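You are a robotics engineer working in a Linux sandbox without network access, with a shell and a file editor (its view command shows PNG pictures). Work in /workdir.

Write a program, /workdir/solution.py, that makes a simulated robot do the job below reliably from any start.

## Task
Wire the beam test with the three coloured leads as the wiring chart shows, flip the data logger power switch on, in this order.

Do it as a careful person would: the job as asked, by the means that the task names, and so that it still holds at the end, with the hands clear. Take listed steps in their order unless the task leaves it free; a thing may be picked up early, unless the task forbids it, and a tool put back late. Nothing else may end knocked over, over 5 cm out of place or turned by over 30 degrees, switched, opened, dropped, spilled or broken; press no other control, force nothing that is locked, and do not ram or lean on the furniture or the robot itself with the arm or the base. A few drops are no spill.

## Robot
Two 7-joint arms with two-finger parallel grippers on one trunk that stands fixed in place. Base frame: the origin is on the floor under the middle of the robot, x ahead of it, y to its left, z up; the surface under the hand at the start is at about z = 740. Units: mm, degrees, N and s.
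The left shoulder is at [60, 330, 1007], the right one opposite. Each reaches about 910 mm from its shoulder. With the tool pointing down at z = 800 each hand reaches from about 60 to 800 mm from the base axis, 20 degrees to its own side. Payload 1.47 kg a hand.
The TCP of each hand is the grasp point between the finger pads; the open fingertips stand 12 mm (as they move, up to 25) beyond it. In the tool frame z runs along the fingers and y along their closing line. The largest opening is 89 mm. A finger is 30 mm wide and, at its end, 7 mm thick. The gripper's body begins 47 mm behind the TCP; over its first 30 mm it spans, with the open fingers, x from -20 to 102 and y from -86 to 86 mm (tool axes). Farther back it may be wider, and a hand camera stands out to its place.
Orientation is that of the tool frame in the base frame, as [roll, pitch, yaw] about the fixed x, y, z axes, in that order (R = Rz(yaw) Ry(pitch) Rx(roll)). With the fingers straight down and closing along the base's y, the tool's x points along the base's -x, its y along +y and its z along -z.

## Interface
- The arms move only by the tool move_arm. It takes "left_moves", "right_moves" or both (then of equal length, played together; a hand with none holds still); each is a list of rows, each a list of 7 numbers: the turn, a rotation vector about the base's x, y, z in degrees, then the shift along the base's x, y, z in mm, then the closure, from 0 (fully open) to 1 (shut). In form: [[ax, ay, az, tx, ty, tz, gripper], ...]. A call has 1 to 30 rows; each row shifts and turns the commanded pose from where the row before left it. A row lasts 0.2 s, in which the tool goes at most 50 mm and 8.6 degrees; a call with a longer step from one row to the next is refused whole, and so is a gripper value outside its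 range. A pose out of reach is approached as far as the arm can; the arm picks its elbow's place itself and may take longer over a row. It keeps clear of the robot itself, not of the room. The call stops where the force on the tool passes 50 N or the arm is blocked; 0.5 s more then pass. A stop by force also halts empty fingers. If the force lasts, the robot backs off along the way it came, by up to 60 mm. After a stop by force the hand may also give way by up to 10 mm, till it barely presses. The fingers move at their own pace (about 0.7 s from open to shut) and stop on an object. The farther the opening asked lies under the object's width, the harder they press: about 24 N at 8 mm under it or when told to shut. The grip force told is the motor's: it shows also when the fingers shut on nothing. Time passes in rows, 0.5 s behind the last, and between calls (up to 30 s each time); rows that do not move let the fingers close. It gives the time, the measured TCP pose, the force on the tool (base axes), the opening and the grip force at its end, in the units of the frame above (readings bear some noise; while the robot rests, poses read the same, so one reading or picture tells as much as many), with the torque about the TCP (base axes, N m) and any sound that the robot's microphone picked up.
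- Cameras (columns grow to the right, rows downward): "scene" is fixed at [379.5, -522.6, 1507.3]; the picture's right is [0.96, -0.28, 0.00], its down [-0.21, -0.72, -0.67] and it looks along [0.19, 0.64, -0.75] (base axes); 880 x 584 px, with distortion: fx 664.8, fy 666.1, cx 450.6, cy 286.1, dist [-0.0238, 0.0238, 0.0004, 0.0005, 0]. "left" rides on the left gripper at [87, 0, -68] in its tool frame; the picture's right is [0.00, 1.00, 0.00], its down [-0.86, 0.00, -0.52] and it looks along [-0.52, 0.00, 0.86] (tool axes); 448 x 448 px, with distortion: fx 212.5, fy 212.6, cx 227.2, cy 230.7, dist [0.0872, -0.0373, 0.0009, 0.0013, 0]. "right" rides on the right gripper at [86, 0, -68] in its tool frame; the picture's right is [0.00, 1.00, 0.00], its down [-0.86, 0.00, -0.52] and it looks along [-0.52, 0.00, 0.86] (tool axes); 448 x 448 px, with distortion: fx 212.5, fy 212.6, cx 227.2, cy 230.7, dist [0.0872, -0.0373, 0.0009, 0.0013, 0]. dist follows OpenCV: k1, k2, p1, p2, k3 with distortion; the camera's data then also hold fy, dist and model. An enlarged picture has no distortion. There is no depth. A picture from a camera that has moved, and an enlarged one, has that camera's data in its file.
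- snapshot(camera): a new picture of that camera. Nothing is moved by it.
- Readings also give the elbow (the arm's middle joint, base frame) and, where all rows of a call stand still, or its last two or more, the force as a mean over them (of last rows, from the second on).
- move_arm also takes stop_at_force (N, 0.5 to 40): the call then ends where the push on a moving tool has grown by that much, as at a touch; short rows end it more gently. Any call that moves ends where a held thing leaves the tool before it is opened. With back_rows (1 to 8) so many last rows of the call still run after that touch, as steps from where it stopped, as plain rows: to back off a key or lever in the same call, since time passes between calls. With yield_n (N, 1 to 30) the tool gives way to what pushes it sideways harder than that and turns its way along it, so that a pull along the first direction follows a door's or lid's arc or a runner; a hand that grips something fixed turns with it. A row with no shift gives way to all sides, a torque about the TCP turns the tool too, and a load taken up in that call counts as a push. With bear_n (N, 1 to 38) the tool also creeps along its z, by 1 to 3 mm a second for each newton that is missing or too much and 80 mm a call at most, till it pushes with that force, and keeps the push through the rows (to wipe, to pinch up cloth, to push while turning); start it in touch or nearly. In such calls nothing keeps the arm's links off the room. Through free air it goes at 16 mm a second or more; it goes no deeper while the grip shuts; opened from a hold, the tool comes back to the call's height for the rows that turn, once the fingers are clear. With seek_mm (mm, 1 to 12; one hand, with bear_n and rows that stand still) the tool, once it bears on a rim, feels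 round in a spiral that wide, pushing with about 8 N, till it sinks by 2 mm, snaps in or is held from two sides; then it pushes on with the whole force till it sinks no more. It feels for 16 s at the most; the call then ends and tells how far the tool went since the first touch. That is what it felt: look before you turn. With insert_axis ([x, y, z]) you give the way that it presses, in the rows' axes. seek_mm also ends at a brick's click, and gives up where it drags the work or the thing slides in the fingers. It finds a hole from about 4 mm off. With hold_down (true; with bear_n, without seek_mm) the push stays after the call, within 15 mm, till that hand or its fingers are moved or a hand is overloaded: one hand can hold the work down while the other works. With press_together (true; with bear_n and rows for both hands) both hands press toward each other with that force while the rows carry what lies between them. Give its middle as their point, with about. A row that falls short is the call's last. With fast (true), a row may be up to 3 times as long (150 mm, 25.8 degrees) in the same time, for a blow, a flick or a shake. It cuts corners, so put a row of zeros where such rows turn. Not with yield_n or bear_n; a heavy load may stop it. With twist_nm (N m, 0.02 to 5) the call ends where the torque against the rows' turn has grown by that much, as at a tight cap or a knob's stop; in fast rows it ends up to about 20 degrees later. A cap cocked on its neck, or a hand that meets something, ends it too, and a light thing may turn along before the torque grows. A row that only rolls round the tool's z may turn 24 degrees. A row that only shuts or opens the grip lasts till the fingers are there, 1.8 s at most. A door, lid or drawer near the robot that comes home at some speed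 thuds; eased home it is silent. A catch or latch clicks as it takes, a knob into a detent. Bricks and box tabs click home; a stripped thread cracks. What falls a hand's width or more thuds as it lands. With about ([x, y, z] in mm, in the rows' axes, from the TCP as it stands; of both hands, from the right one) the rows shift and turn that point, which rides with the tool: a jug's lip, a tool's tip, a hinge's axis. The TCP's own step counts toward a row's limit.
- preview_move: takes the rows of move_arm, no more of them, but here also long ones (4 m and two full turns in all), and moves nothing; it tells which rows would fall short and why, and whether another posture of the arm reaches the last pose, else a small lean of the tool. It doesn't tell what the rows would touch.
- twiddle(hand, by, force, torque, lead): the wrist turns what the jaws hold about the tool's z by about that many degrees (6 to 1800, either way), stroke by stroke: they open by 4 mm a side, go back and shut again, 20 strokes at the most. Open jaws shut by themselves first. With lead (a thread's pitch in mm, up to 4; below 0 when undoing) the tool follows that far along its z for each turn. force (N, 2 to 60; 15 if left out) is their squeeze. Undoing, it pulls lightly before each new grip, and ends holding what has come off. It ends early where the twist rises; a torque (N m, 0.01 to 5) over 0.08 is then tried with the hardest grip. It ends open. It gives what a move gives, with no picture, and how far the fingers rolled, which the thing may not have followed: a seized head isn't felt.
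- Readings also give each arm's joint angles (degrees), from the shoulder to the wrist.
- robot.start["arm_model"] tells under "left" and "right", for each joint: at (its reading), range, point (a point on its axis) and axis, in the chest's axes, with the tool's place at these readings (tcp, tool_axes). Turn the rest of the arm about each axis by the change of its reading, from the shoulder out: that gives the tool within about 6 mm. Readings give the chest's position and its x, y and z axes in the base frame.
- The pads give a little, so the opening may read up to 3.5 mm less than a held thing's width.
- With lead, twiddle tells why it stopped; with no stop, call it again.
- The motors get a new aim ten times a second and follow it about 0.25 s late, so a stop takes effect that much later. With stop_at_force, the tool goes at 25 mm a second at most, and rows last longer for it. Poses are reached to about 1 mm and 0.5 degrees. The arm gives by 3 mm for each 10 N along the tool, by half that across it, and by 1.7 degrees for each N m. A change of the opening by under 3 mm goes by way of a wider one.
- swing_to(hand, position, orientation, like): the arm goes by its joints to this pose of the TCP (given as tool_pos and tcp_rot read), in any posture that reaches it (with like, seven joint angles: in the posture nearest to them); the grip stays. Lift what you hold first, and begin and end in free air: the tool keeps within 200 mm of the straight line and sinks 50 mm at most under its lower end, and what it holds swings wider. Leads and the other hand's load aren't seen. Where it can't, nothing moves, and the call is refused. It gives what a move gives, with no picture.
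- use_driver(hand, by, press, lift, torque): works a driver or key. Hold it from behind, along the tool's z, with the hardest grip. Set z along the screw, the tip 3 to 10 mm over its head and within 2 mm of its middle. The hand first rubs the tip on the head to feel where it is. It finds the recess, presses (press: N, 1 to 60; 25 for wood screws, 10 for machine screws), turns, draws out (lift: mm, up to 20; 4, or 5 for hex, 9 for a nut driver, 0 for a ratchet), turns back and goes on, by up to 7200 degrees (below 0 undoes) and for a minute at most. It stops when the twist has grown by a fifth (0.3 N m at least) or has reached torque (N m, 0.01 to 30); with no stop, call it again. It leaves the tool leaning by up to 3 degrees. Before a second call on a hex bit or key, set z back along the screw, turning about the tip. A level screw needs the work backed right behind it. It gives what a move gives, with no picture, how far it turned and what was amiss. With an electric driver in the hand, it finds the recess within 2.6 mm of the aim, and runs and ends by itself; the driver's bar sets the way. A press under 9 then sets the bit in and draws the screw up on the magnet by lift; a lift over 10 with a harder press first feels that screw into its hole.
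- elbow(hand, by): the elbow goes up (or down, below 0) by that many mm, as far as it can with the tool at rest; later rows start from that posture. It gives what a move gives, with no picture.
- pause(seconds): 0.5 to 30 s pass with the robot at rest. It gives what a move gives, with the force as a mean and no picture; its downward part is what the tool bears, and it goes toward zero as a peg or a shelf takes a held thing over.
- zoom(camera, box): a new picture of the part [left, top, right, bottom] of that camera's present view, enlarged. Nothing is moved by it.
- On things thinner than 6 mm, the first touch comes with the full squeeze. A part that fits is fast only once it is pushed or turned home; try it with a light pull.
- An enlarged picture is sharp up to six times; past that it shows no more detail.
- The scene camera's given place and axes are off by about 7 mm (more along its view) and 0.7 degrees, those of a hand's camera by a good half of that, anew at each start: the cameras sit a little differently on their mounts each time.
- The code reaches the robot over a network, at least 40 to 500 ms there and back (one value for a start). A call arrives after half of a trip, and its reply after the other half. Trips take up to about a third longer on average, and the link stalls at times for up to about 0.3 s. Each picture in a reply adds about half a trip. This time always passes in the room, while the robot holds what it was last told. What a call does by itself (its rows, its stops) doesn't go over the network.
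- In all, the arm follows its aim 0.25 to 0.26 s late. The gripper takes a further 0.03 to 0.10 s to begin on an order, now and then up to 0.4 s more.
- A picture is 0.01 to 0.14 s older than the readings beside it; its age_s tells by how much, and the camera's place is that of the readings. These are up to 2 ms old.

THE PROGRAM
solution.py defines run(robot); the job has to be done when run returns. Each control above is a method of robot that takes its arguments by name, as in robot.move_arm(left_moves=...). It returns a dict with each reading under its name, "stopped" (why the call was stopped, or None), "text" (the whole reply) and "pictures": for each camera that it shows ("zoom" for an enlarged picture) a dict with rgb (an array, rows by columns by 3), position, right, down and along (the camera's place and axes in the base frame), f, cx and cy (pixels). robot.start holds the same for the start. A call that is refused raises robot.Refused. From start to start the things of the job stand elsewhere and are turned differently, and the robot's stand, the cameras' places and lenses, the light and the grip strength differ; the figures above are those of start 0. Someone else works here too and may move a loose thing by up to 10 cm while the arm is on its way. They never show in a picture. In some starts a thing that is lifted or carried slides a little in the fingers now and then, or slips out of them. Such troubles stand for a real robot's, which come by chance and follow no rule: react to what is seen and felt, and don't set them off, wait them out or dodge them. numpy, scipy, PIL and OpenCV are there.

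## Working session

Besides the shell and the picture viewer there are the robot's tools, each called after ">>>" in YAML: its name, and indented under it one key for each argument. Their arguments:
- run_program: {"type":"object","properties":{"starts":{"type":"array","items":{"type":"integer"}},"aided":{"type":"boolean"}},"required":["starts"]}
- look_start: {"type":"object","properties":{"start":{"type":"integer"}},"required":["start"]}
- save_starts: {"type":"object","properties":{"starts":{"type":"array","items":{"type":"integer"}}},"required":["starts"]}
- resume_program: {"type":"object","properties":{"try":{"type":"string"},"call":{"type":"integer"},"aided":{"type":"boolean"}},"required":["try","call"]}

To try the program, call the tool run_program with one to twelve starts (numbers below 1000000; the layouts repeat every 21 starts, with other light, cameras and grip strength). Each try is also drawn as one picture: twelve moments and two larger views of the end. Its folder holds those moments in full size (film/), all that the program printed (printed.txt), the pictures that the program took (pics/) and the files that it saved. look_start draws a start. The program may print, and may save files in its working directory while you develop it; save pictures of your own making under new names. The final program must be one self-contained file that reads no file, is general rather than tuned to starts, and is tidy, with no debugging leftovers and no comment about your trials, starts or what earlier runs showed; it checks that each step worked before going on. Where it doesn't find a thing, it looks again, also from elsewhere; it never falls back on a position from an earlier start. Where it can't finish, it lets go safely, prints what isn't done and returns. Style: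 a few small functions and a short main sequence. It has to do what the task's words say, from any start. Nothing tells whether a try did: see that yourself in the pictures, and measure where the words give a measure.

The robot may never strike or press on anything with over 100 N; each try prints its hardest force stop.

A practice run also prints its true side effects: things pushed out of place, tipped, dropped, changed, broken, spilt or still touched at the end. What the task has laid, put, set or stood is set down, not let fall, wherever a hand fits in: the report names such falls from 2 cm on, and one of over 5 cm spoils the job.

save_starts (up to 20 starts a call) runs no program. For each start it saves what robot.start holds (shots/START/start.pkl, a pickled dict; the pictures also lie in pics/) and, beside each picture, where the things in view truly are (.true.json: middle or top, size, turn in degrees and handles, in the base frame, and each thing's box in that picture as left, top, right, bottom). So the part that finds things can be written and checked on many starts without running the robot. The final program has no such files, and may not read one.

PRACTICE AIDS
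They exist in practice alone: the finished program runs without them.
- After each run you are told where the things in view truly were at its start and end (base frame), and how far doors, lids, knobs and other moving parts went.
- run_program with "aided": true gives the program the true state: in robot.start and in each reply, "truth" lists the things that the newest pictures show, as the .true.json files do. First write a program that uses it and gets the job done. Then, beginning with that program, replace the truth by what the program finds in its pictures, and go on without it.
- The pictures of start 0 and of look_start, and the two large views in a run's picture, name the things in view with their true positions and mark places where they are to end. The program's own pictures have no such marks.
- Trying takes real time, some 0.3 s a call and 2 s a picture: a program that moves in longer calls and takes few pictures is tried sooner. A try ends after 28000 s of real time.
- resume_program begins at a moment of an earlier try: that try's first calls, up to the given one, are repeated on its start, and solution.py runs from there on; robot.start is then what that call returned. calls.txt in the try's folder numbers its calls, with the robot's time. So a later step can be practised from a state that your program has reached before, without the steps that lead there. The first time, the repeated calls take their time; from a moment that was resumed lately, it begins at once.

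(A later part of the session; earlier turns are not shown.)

View /tmp/m0.png

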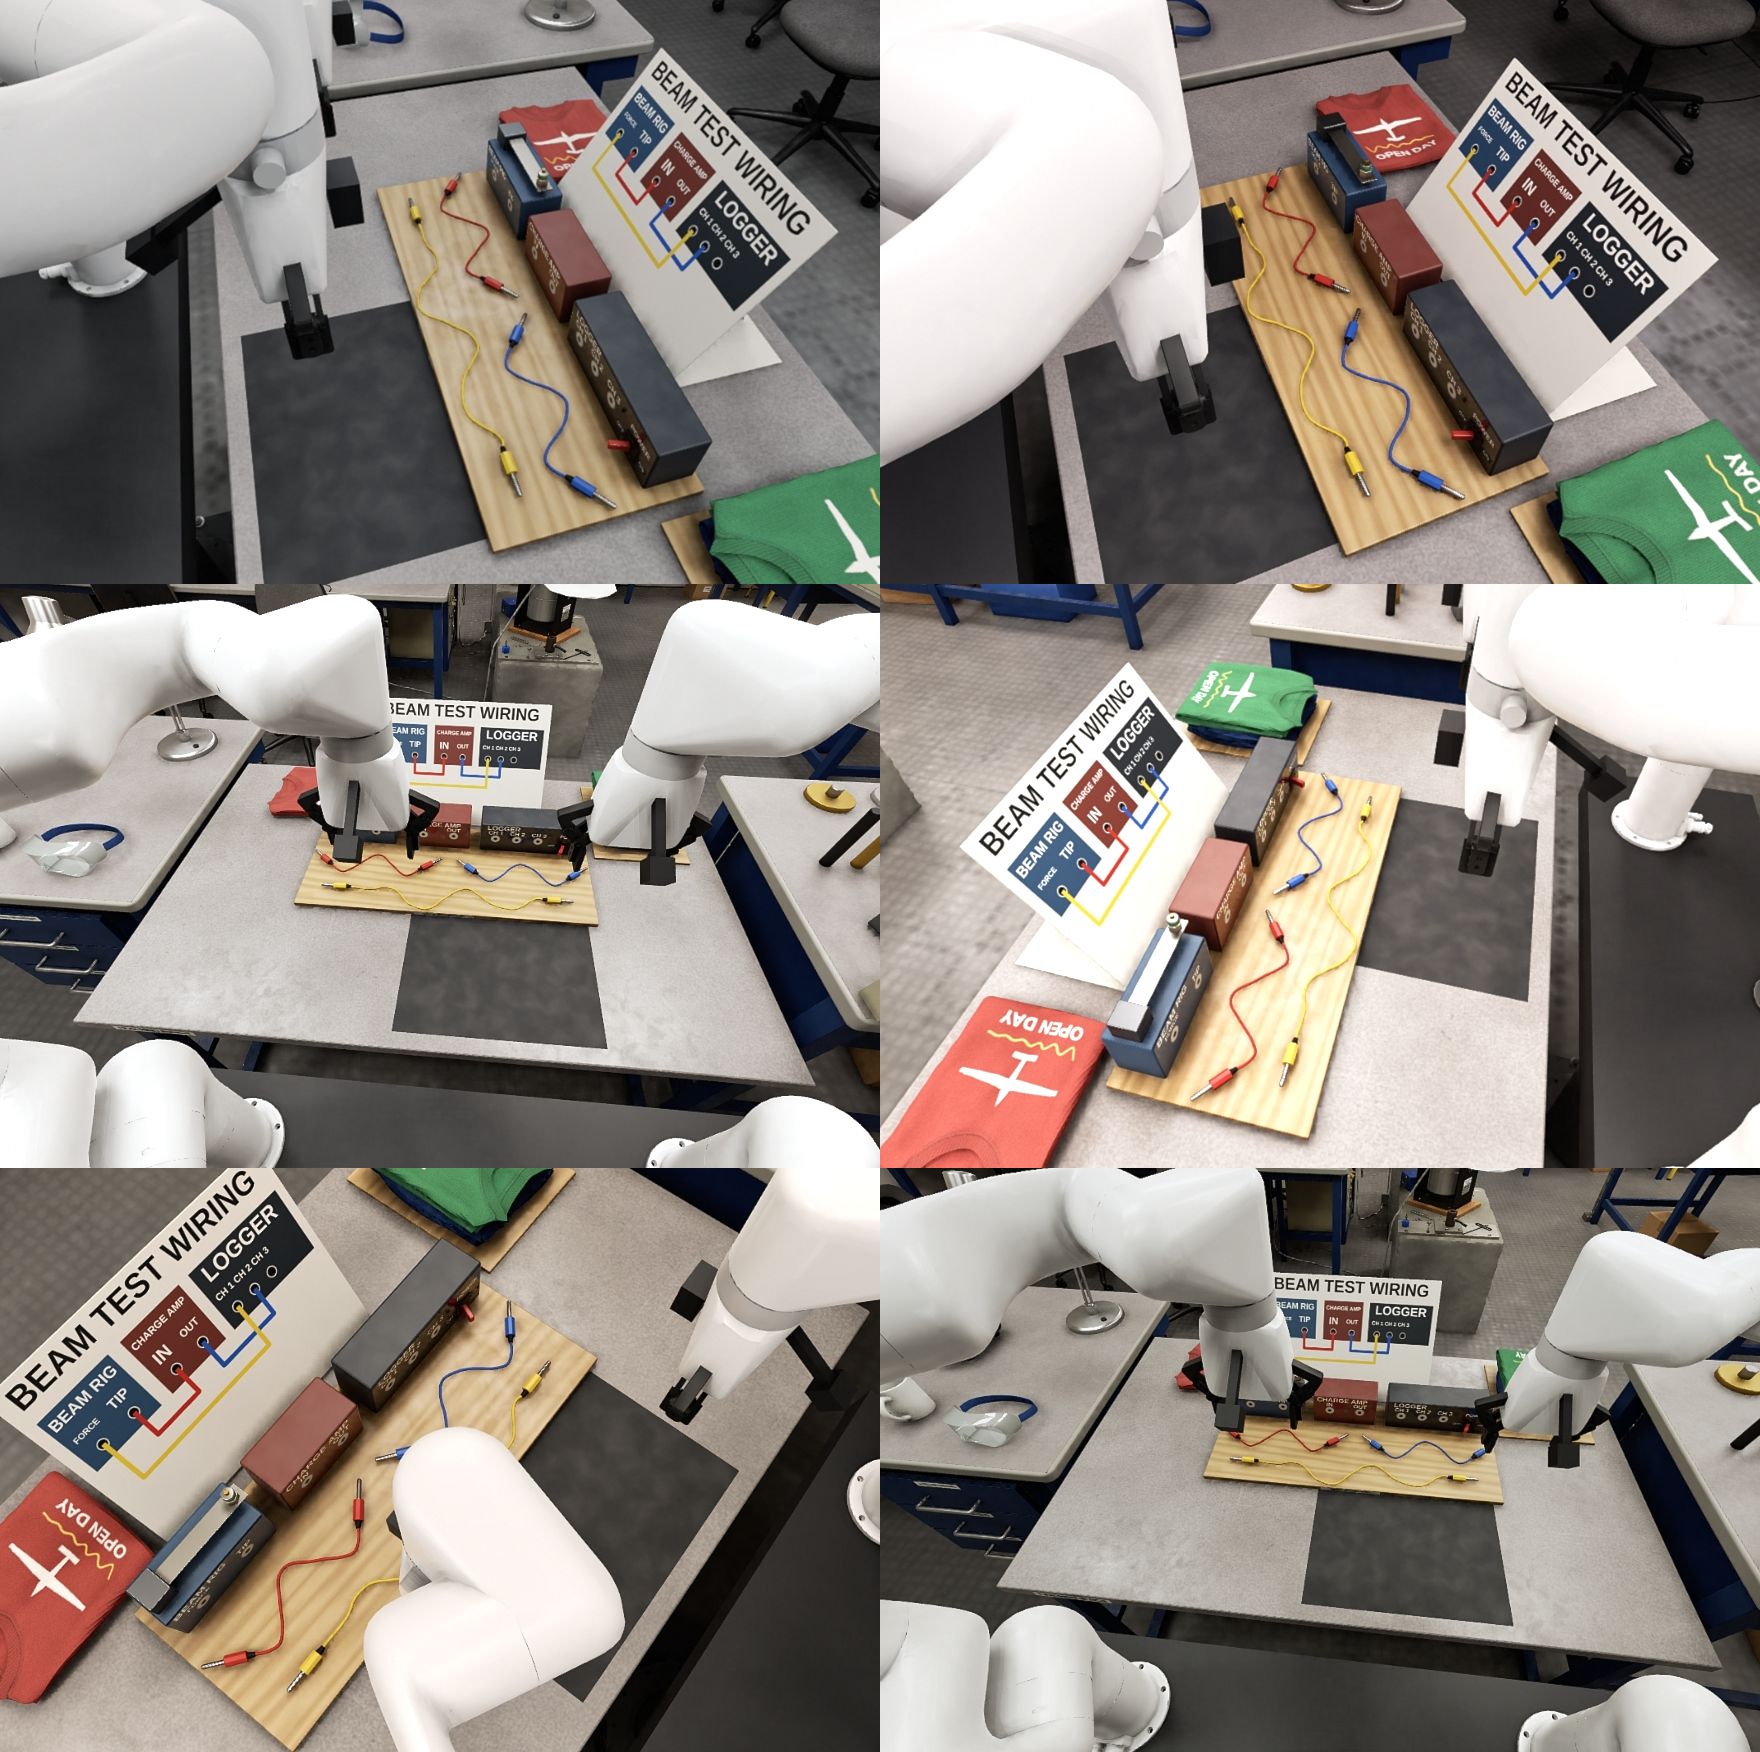

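View /tmp/m1.png

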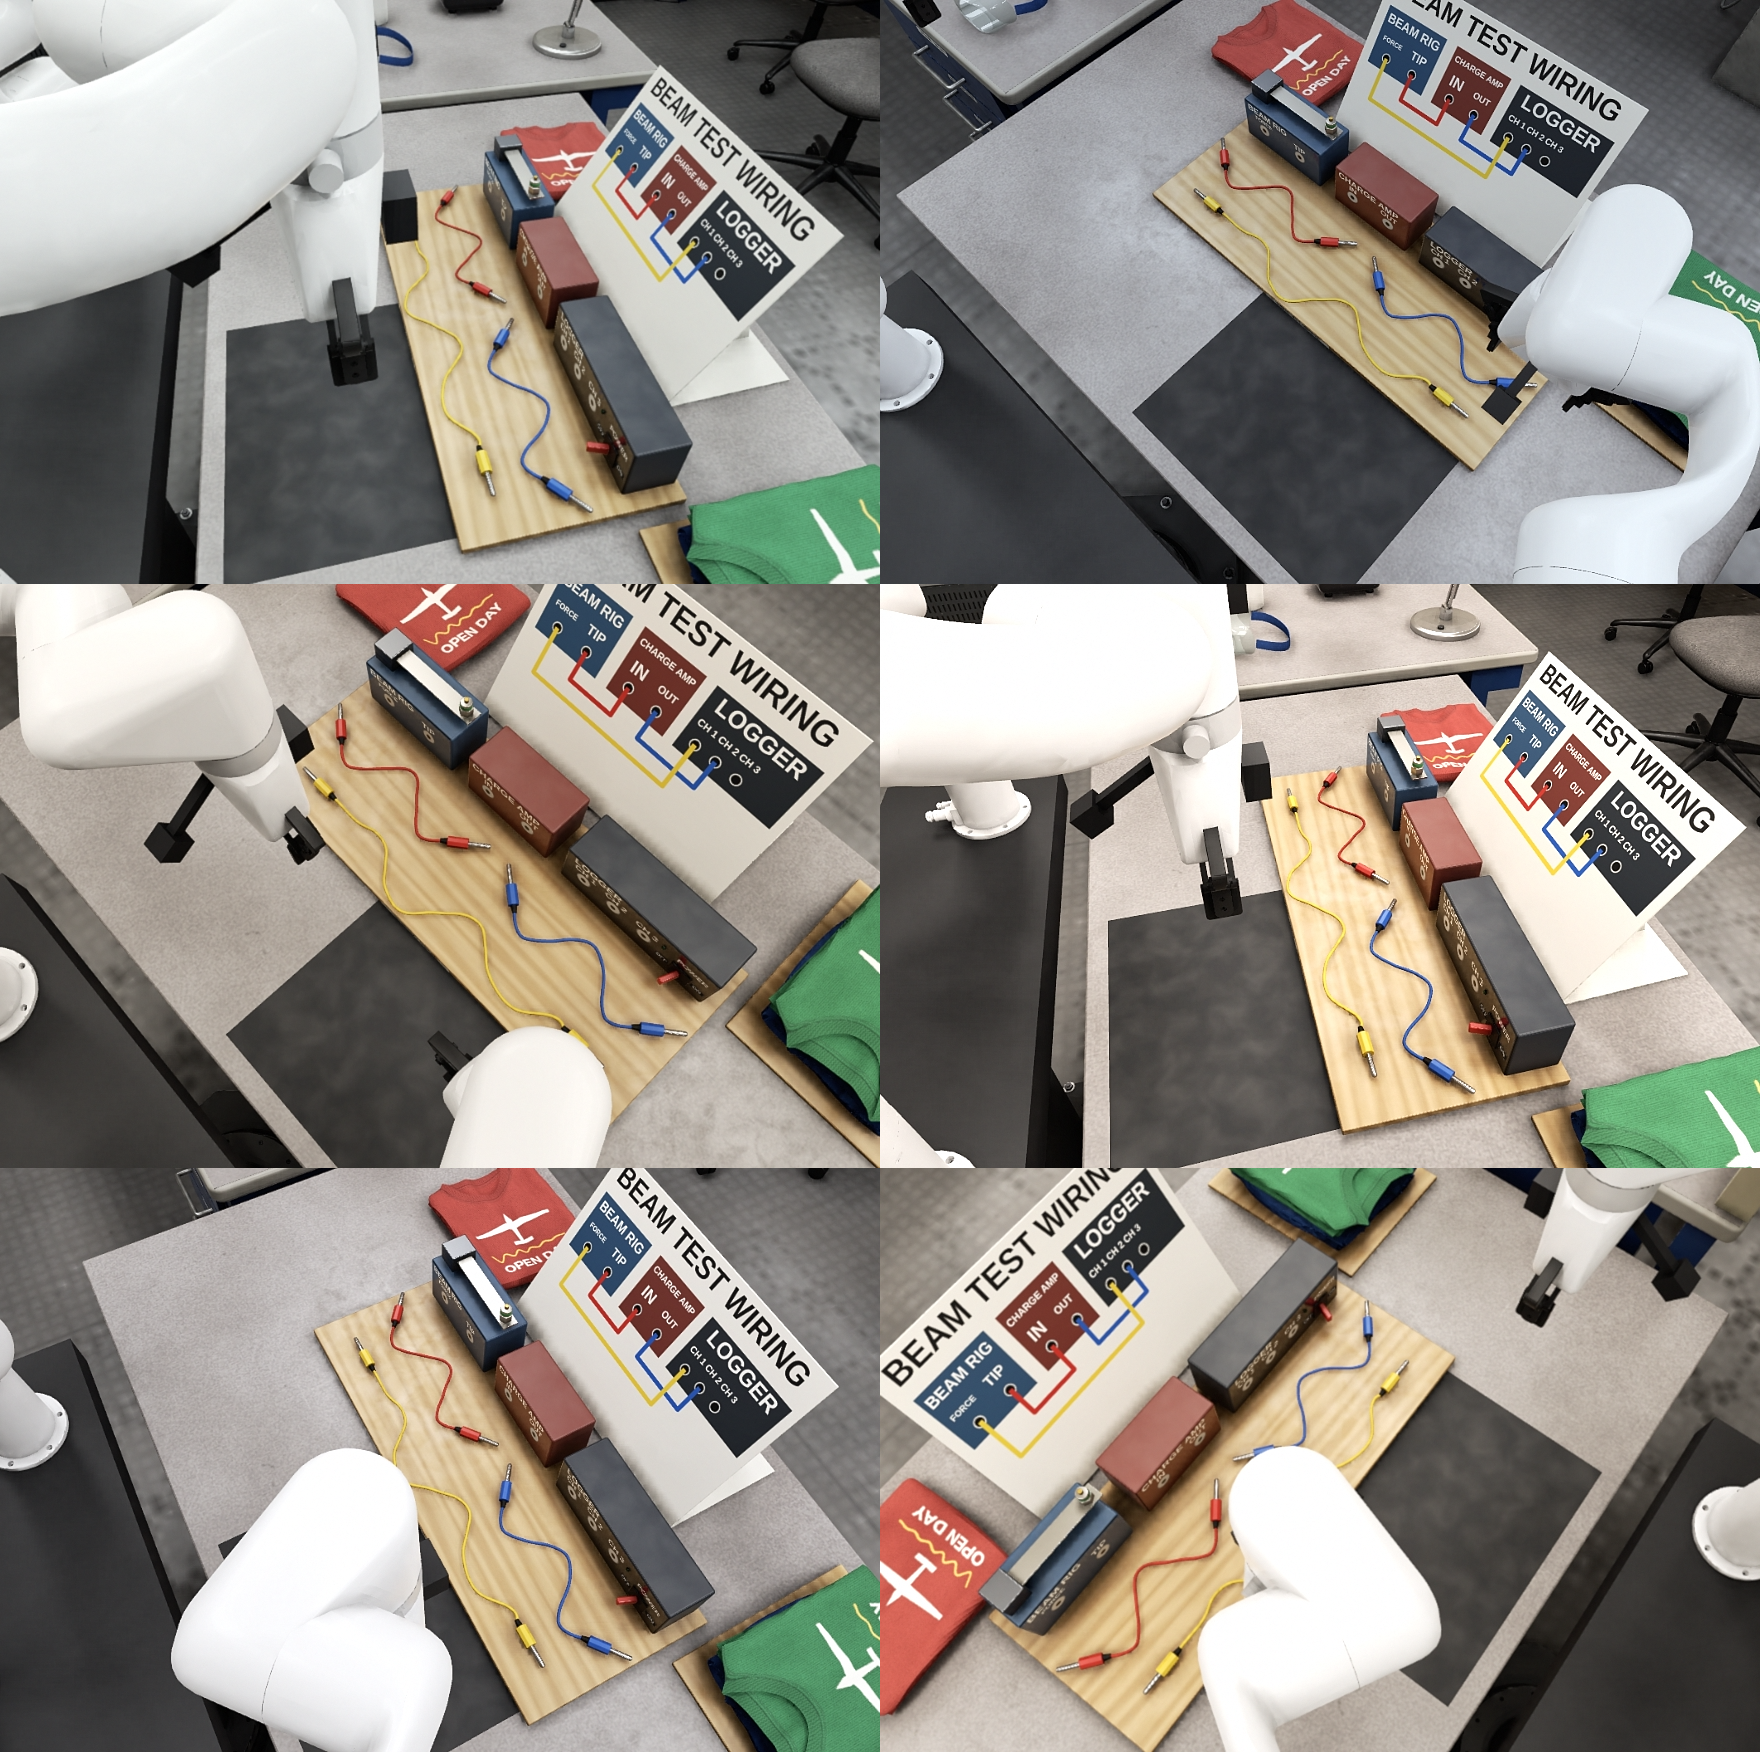

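View /tmp/m2.png

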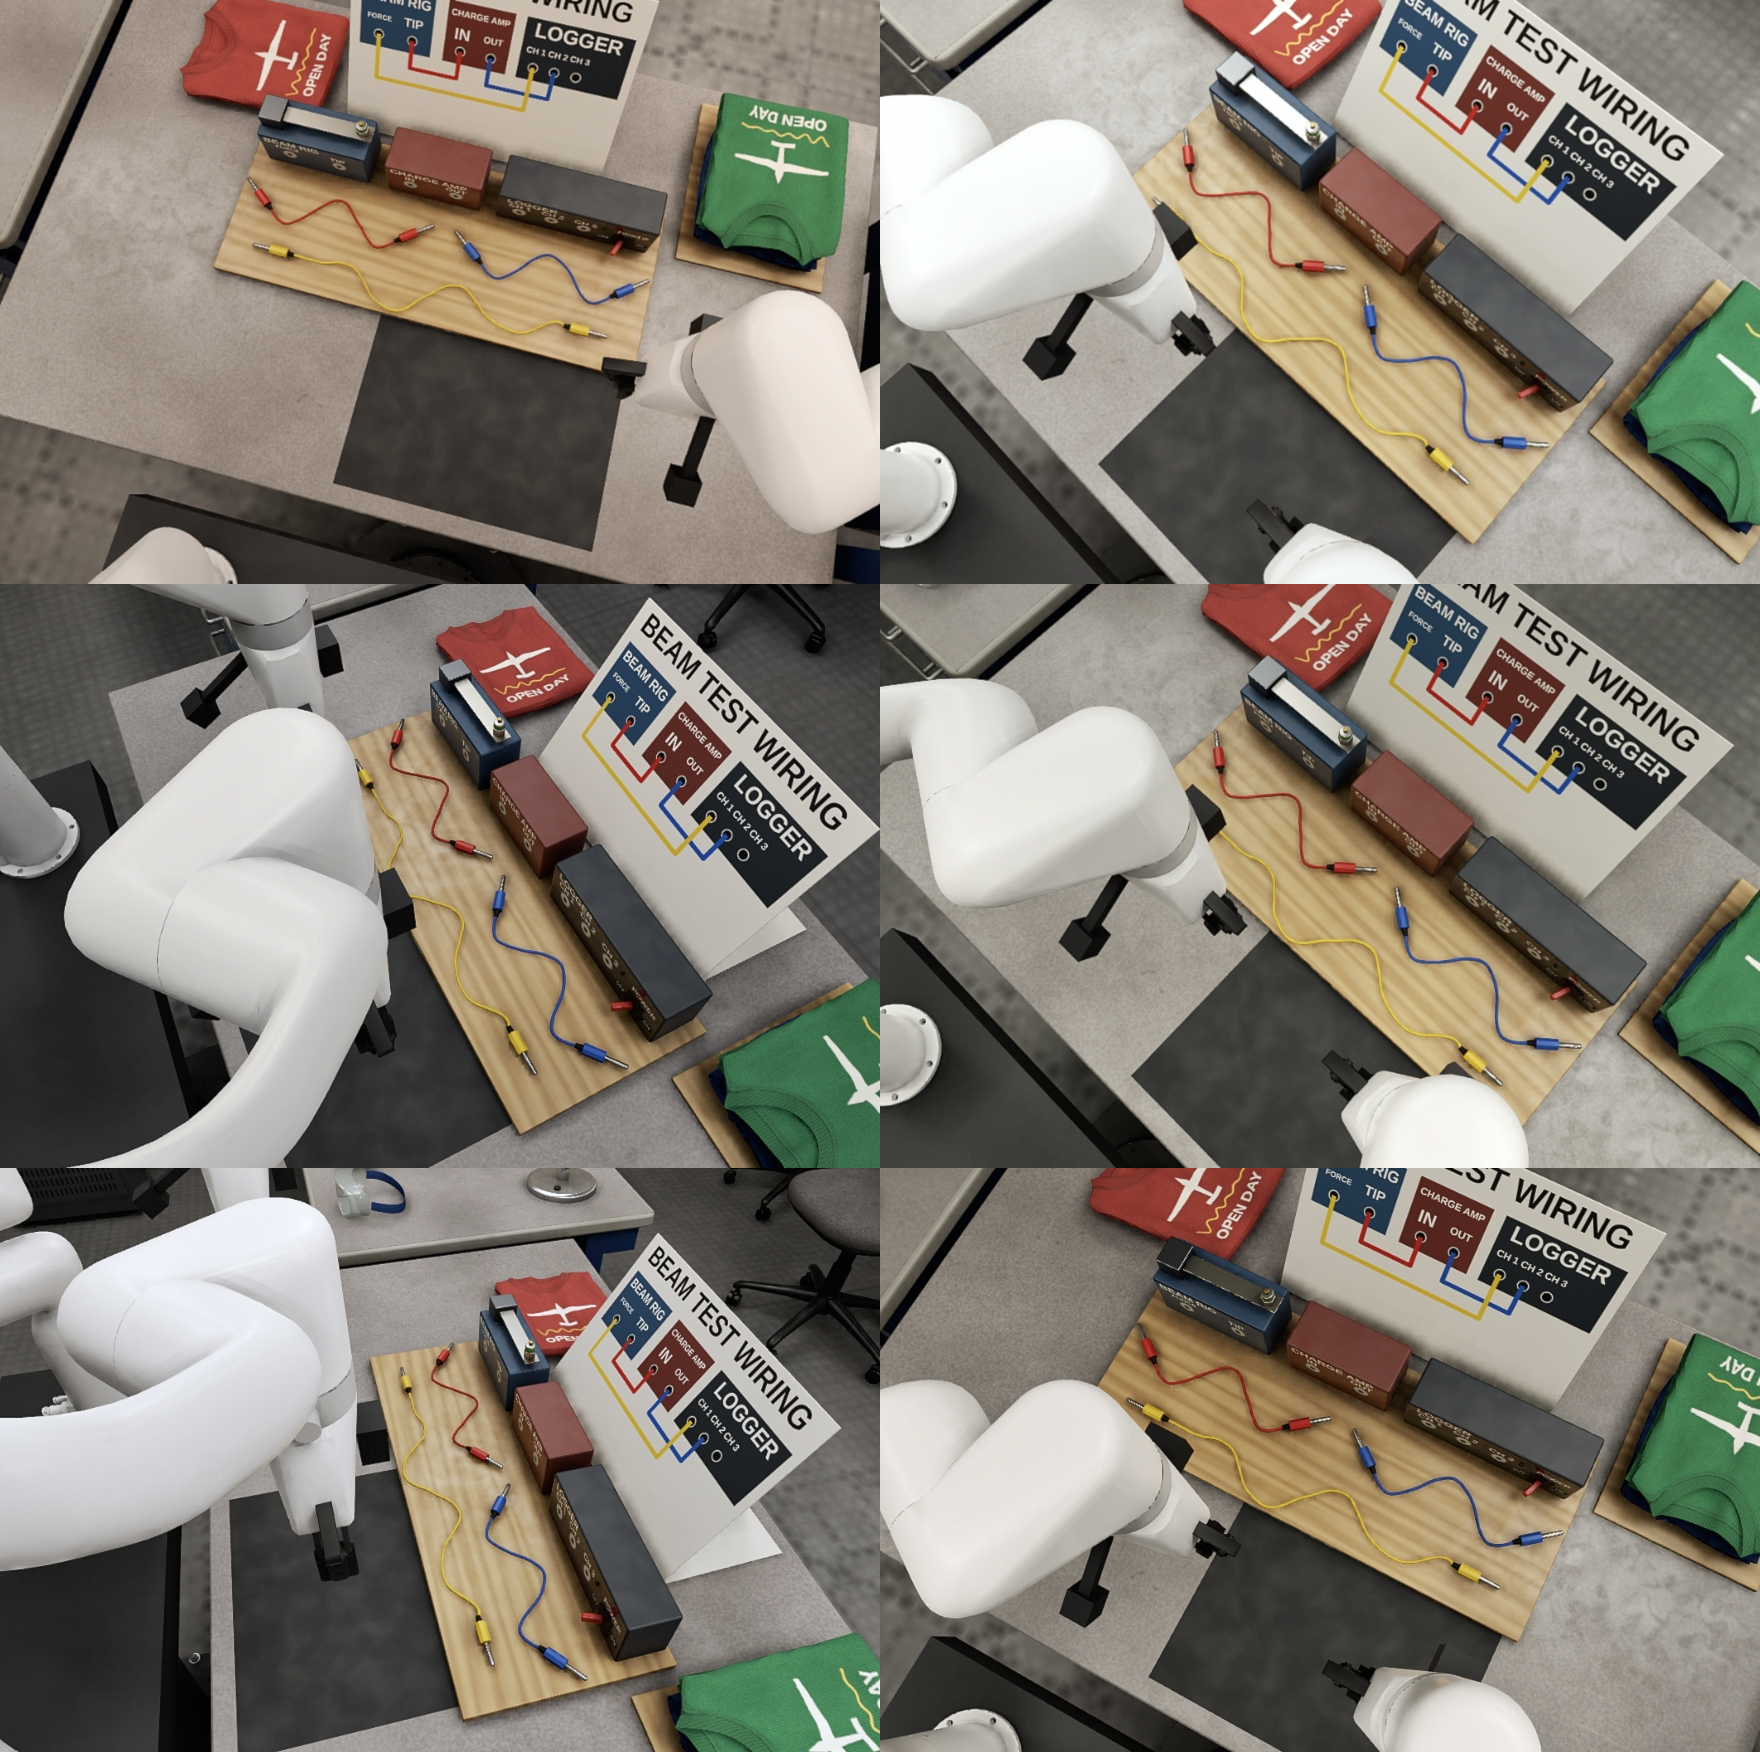

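View /tmp/m3.png

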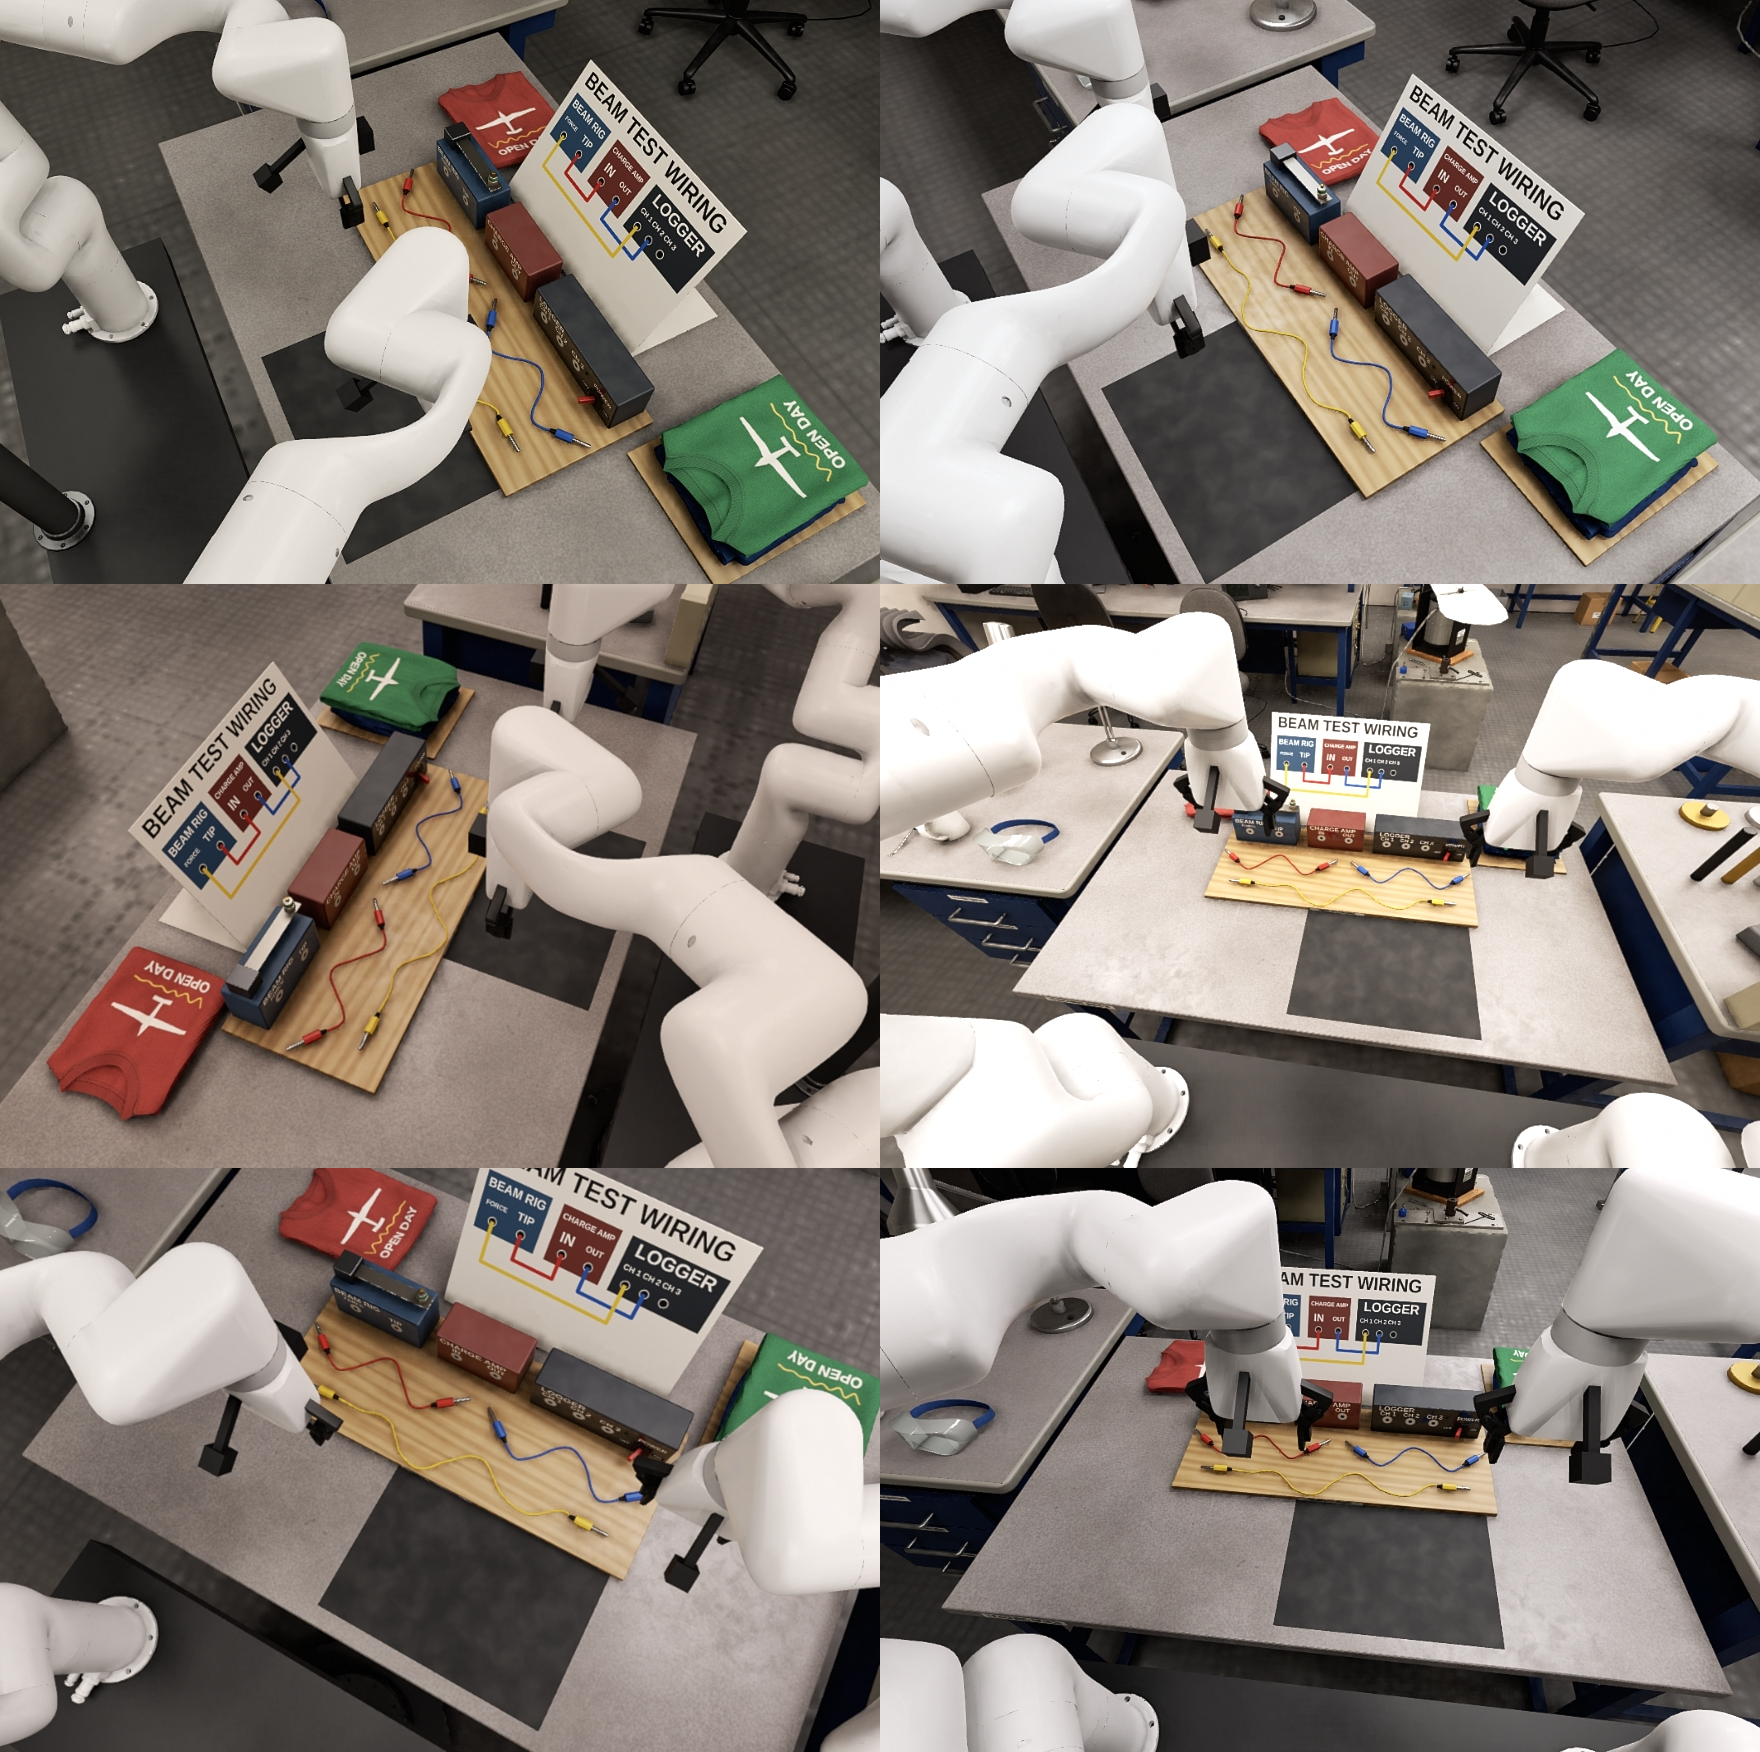

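```bash
cd /workdir; python3 -c "
import json,pickle
for s in [*range(23),42]:
    th={}
    for c in ('left','right','scene'):
        for t in json.load(open(f'shots/{s}/pics/000_{c}.true.json'))['things']:
            th[(t['name'],tuple(t['centre']))]=t
    d=pickle.load(open(f'shots/{s}/start.pkl','rb'))
    b=[t for t in th.values() if t['name']=='beam test board'][0]
    sw=[t for t in th.values() if 'switch' in t['name']]
    print(s,b['centre'],b['size'],b['yaw'],b['foot_top_z'],[(x['pivot'],x['axis']) for x in sw],d['pictures']['scene']['position'],d['chest position'][2])
    if s<6: print('    ',[(t['name'][0],[int(v) for v in t['centre'][:2]],int(t['yaw'])) for t in th.values() if 'plug' in t['name']],d['left_tool_pos'],d['right_tool_pos'])
    print(*{t['name'] for t in th.values() if not any(k in t['name'] for k in ('plug','lead','switch','board'))},end='')
"
```

```text
0 [640.0, 65.0, 813.0] [660.0, 270.0, 146.0] -90.0 [740.0, 886.0] [([700.0, -201.0, 783.0], [0.0, 0.0, 1.0])] [ 379.5 -522.6 1507.3] 1007.0
     [('r', [637, 362], -38), ('r', [638, 108], -142), ('b', [637, 22], -38), ('b', [638, -232], -142), ('y', [555, 311], 0), ('y', [555, -181], 180)] [415.3, 204.1, 1053.0] [362.4, -148.2, 1102.7]
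1 [640.0, 15.0, 813.0] [660.0, 270.0, 146.0] -90.0 [740.0, 886.0] [([700.0, -251.0, 783.0], [0.0, 0.0, 1.0])] [ 376.3 -558.6 1516.2] 1007.0
     [('r', [637, 312], -38), ('r', [638, 58], -142), ('b', [637, -28], -38), ('b', [638, -282], -142), ('y', [555, 261], 0), ('y', [555, -231], 180)] [431.1, 168.2, 1037.5] [383.4, -259.6, 1116.5]Traceback (most recent call last):
  File "<string>", line 9, in <module>
    b=[t for t in th.values() if t['name']=='beam test board'][0]
      ~~~~~~~~~~~~~~~~~~~~~~~~~~~~~~~~~~~~~~~~~~~~~~~~~~~~~~~~^^^
IndexError: list index out of range
```

```bash
cd /workdir; python3 -c "
import json,pickle
for s in [*range(23),42]:
    th={}
    for c in ('left','right','scene'):
        for t in json.load(open(f'shots/{s}/pics/000_{c}.true.json'))['things']:
            th[(t['name'],tuple(t['centre']))]=t
    d=pickle.load(open(f'shots/{s}/start.pkl','rb'))
    b=[(t['centre'],t['yaw']) for t in th.values() if t['name']=='beam test board']
    sw=[t for t in th.values() if 'switch' in t['name']]
    print(s,b,[(x['pivot']) for x in sw],d['chest position'][2],d['left_tool_pos'],d['right_tool_pos'],d['pictures']['left']['f'],d['pictures']['left']['rgb'].shape[0])
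    print(*{t['name'] for t in th.values() if not any(k in t['name'] for k in ('plug','lead','switch','board'))},end='')
import numpy as np
from scipy.spatial.transform import Rotation as R
for s in range(6):
    d=pickle.load(open(f'shots/{s}/start.pkl','rb'))
    for h in ('left','right'):
        p=d['pictures'][h]; M=R.from_euler('xyz',d[h+'_tcp_rot'],degrees=True).as_matrix()
        print(s,h,(M.T@(p['position']-d[h+'_tool_pos'])).round(1),(M.T@p['along']).round(4),p['cx'],p['cy'],p['dist'],d['arm_model'][h]['point'][0])
"
```

```text
0 [([640.0, 65.0, 813.0], -90.0)] [[700.0, -201.0, 783.0]] 1007.0 [415.3, 204.1, 1053.0] [362.4, -148.2, 1102.7] 212.5 448
1 [([640.0, 15.0, 813.0], -90.0)] [[700.0, -251.0, 783.0]] 1007.0 [431.1, 168.2, 1037.5] [383.4, -259.6, 1116.5] 212.5 448
2 [] [[700.0, -201.0, 783.0]] 1007.0 [364.7, 142.6, 1095.8] [353.9, -167.4, 1104.6] 212.5 448
3 [] [[698.0, -249.0, 783.0]] 1006.9 [371.2, 125.2, 1092.1] [409.4, -216.1, 1074.9] 212.5 448
4 [([631.0, 66.0, 813.0], -90.0)] [[692.0, -199.0, 783.0]] 1007.0 [437.1, 152.1, 1057.8] [364.8, -142.4, 1078.2] 212.5 448
5 [] [[700.0, -251.0, 783.0]] 1006.9 [365.2, 141.2, 1106.1] [401.6, -229.6, 1049.4] 212.5 448
6 [([640.0, 15.0, 813.0], -90.0)] [[700.0, -251.0, 783.0]] 1007.0 [448.4, 114.5, 1043.1] [419.9, -269.7, 1088.3] 212.5 448
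7 [([645.0, -38.0, 813.0], -90.0)] [[705.0, -304.0, 783.0]] 1007.2 [396.7, 546.9, 1064.4] [560.8, -349.1, 1010.8] 212.5 448
green t-shirt folded blue t-shirt8 [([640.0, 15.0, 813.0], -90.0)] [[700.0, -251.0, 783.0]] 1007.1 [444.0, 130.4, 1024.2] [404.3, -225.1, 1028.5] 212.5 448
9 [([640.0, -27.0, 813.0], -91.0)] [[694.0, -294.0, 783.0]] 1007.1 [446.4, 122.6, 1050.9] [412.8, -208.9, 1029.2] 212.5 448
10 [] [[700.0, -301.0, 783.0]] 1007.0 [396.2, 547.3, 1074.6] [386.3, -254.9, 1069.1] 212.5 448
11 [([640.0, 15.0, 813.0], -90.0)] [[700.0, -251.0, 783.0]] 1006.9 [449.7, 109.3, 1011.9] [422.8, -277.8, 1075.5] 212.5 448
12 [] [[698.0, -143.0, 783.0]] 1007.0 [330.5, 625.1, 1028.6] [428.2, -175.4, 1078.9] 212.5 448
13 [([630.0, 115.0, 813.0], -89.0)] [[695.0, -150.0, 783.0]] 1007.0 [430.6, 169.4, 1050.3] [373.9, -116.8, 1115.7] 212.5 448
14 [([638.0, -30.0, 813.0], -89.0)] [[702.0, -295.0, 783.0]] 1006.8 [455.7, 79.5, 1023.7] [391.2, -247.2, 1073.9] 212.5 448
15 [([640.0, 15.0, 813.0], -90.0)] [[700.0, -251.0, 783.0]] 1007.1 [450.7, 105.3, 1053.5] [423.1, -187.6, 1080.4] 212.5 448
16 [] [[700.0, -251.0, 783.0]] 1006.9 [373.8, 117.3, 1108.6] [404.8, -224.5, 1049.7] 212.5 448
17 [([640.0, 115.0, 813.0], -90.0)] [[700.0, -151.0, 783.0]] 1007.0 [426.5, 179.3, 1059.6] [379.2, -97.7, 1069.8] 212.5 448
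18 [([636.0, 68.0, 813.0], -90.0)] [[697.0, -198.0, 783.0]] 1006.9 [438.0, 149.7, 1043.1] [418.3, -198.3, 1056.2] 212.5 448
19 [([640.0, -35.0, 813.0], -90.0)] [[700.0, -301.0, 783.0]] 1006.9 [440.4, 142.3, 1052.1] [343.0, -188.5, 1116.2] 212.5 448
20 [([640.0, -35.0, 813.0], -90.0)] [[700.0, -301.0, 783.0]] 1006.9 [375.2, 112.2, 1089.5] [425.9, -253.9, 1045.5] 212.5 448
21 [] [[700.0, -201.0, 783.0]] 1007.0 [410.1, 214.9, 1094.7] [414.8, -205.2, 1066.2] 212.5 448
22 [([640.0, 15.0, 813.0], -90.0)] [[700.0, -251.0, 783.0]] 1006.9 [434.5, 159.4, 1051.2] [556.7, -301.4, 1017.5] 212.5 448
green t-shirt folded blue t-shirt42 [] [[700.0, -201.0, 783.0]] 1006.9 [368.0, 134.1, 1081.3] [344.0, -187.2, 1112.2] 212.5 448
0 left [ 86.5   0.5 -68.4] [-5.167e-01  7.000e-04  8.562e-01] 227.2 230.7 [ 0.0872 -0.0373  0.0009  0.0013  0.    ] [60.0, 330.0, 0.0]
0 right [ 86.   -0.8 -67.8] [-5.167e-01  8.000e-04  8.562e-01] 227.2 230.7 [ 0.0872 -0.0373  0.0009  0.0013  0.    ] [60.0, -330.0, 0.0]
1 left [ 86.5   0.5 -68.1] [-5.164e-01 -2.000e-04  8.563e-01] 227.2 230.7 [ 0.0872 -0.0373  0.0009  0.0013  0.    ] [60.0, 330.0, 0.0]
1 right [ 87.   -0.4 -67.7] [-5.167e-01 -2.000e-04  8.561e-01] 227.2 230.7 [ 0.0872 -0.0373  0.0009  0.0013  0.    ] [60.0, -330.0, 0.0]
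2 left [ 87.   -0.2 -68.4] [-5.166e-01 -4.000e-04  8.562e-01] 227.2 230.7 [ 0.0872 -0.0373  0.0009  0.0013  0.    ] [60.0, 330.0, 0.0]
2 right [ 86.3   0.2 -67.5] [-5.168e-01 -4.000e-04  8.561e-01] 227.2 230.7 [ 0.0872 -0.0373  0.0009  0.0013  0.    ] [60.0, -330.0, 0.0]
3 left [ 86.1  -0.2 -68.5] [-5.171e-01 -5.000e-04  8.559e-01] 227.2 230.7 [ 0.0872 -0.0373  0.0009  0.0013  0.    ] [60.0, 330.0, 0.0]
3 right [ 87.2   0.3 -67.7] [-0.5177 -0.0011  0.8556] 227.2 230.7 [ 0.0872 -0.0373  0.0009  0.0013  0.    ] [60.0, -330.0, 0.0]
4 left [ 86.1  -0.4 -68.5] [-5.176e-01  3.000e-04  8.556e-01] 227.2 230.7 [ 0.0872 -0.0373  0.0009  0.0013  0.    ] [60.0, 330.0, 0.0]
4 right [ 87.3   0.5 -67.7] [-5.175e-01  6.000e-04  8.556e-01] 227.2 230.7 [ 0.0872 -0.0373  0.0009  0.0013  0.    ] [60.0, -330.0, 0.0]
5 left [ 87.   -0.5 -68.5] [-5.178e-01  8.000e-04  8.555e-01] 227.2 230.7 [ 0.0872 -0.0373  0.0009  0.0013  0.    ] [60.0, 330.0, 0.0]
5 right [ 86.1   0.4 -67.9] [-5.183e-01 -1.000e-04  8.551e-01] 227.2 230.7 [ 0.0872 -0.0373  0.0009  0.0013  0.    ] [60.0, -330.0, 0.0]
```

```bash
mkdir -p /workdir/dev; cd /workdir; cat > dev/base.py <<'EOF'
import numpy as np, cv2, pickle, time
from scipy.spatial.transform import Rotation as Rot

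def tool_axes(yaw=0.0, tilt=0.0, roll=0.0):
    return Rot.from_euler('ZXY', [yaw, roll, -tilt], degrees=True).as_matrix() @ np.diag([-1.0, 1.0, -1.0])

LOG=[]
class Arm:
    def __init__(s, robot, side):
        s.robot, s.side, s.grip = robot, side, 0.0
        s.note(robot.start)
    def note(s, r):
        s.r = r
        if s.side+'_tool_pos' in r:
            s.pos = np.array(r[s.side+'_tool_pos']); s.R = Rot.from_euler('xyz', r[s.side+'_tcp_rot'], degrees=True).as_matrix()
        return r
    def show(s,tag=''):
        r=s.r; k=s.side+'_'
        print(tag, s.side, r['time_s'], r[k+'tool_pos'], r[k+'tcp_rot'], 'F', r[k+'ft_force'], r[k+'moment'], 'w', r[k+'gripper_width'], r[k+'finger_force'], 'q', r[k+'joint angles'], r['stopped'], {a:b for a,b in r.items() if not a.startswith(('left_','right_','chest')) and a not in('text','pictures','truth','time_s','stopped','arm_model')})
    def go(s, pos=None, R=None, grip=None, step=40, **kw):
        pos = s.pos if pos is None else np.array(pos,float); R = s.R if R is None else R
        if grip is not None: s.grip=grip
        rv = Rot.from_matrix(R@s.R.T).as_rotvec(degrees=True); d = pos-s.pos
        n = int(max(1, np.ceil(np.linalg.norm(d)/step), np.ceil(np.linalg.norm(rv)/8)))
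        n=min(n,30)
        rows=[[*(rv/n), *(d/n), s.grip]]*n
        r=s.rows(rows,**kw); s.show('go %s'%pos.round(1)); return r
    def rows(s, rows, **kw):
        return s.note(s.robot.move_arm(**{s.side+'_moves':[[float(v) for v in x] for x in rows]}, **kw))
    def snap(s, tag, box=None):
        r = s.robot.snapshot(camera=s.side) if box is None else s.robot.zoom(camera=s.side, box=box)
        s.note(r)
        p=r['pictures'][s.side if box is None else 'zoom']
        LOG.append(dict(tag=tag,side=s.side,pos=s.pos,R=s.R,pic=p,truth=r.get('truth'),box=box))
        return r
def dump(): pickle.dump(LOG,open('log.pkl','wb'))
EOF
cat dev/base.py > solution.py; cat >> solution.py <<'EOF'
def run(robot):
    L,R=Arm(robot,'left'),Arm(robot,'right')
    r=L.go([560,250,900],tool_axes(0,20)); print(r['text'], list(r['pictures']))
    r=L.snap('a'); print(r['text'], list(r), list(r['pictures']))
    r=L.snap('b',[112,112,336,336]); print(r['text'], {k:(v if k!='rgb' else v.shape) for k,v in r['pictures']['zoom'].items()})
    L.go([640,250,820],tool_axes(0,20),0.7); L.snap('c')
    L.go(grip=0.83); L.snap('c'); L.snap('b',[149,149,299,299])
    for i in range(3):
        L.rows([[0]*6+[0.83]]); L.show('zero')
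    L.go([560,311,830],tool_axes(0,20),0.5)
    L.go([555,290,830],tool_axes(90,20),0.5); L.snap('d'); L.snap('b',[149,99,299,249])
    L.go([560,311,900],tool_axes(0,20),0.5)
    L.go([560,100,900],tool_axes(-90,20),0.5)
    L.go([450,300,1000],tool_axes(0,20),0.0)
    R.go([560,-50,900],tool_axes(0,20)); R.snap('e')
    R.go([600,20,950],tool_axes(0,50)); R.snap('e')
    R.go([620,-190,830],tool_axes(0,20)); R.snap('e');R.snap('b',[112,112,336,336])
    R.go([555,-160,830],tool_axes(-90,20),0.5); R.snap('d')
    R.go([555,-160,900],tool_axes(0,20),0.5)
    R.go([620,0,900],tool_axes(60,20),0.5)
    robot.zoom(camera='scene',box=[300,100,700,400])
    dump()
EOF
```

```text
(no output)
```

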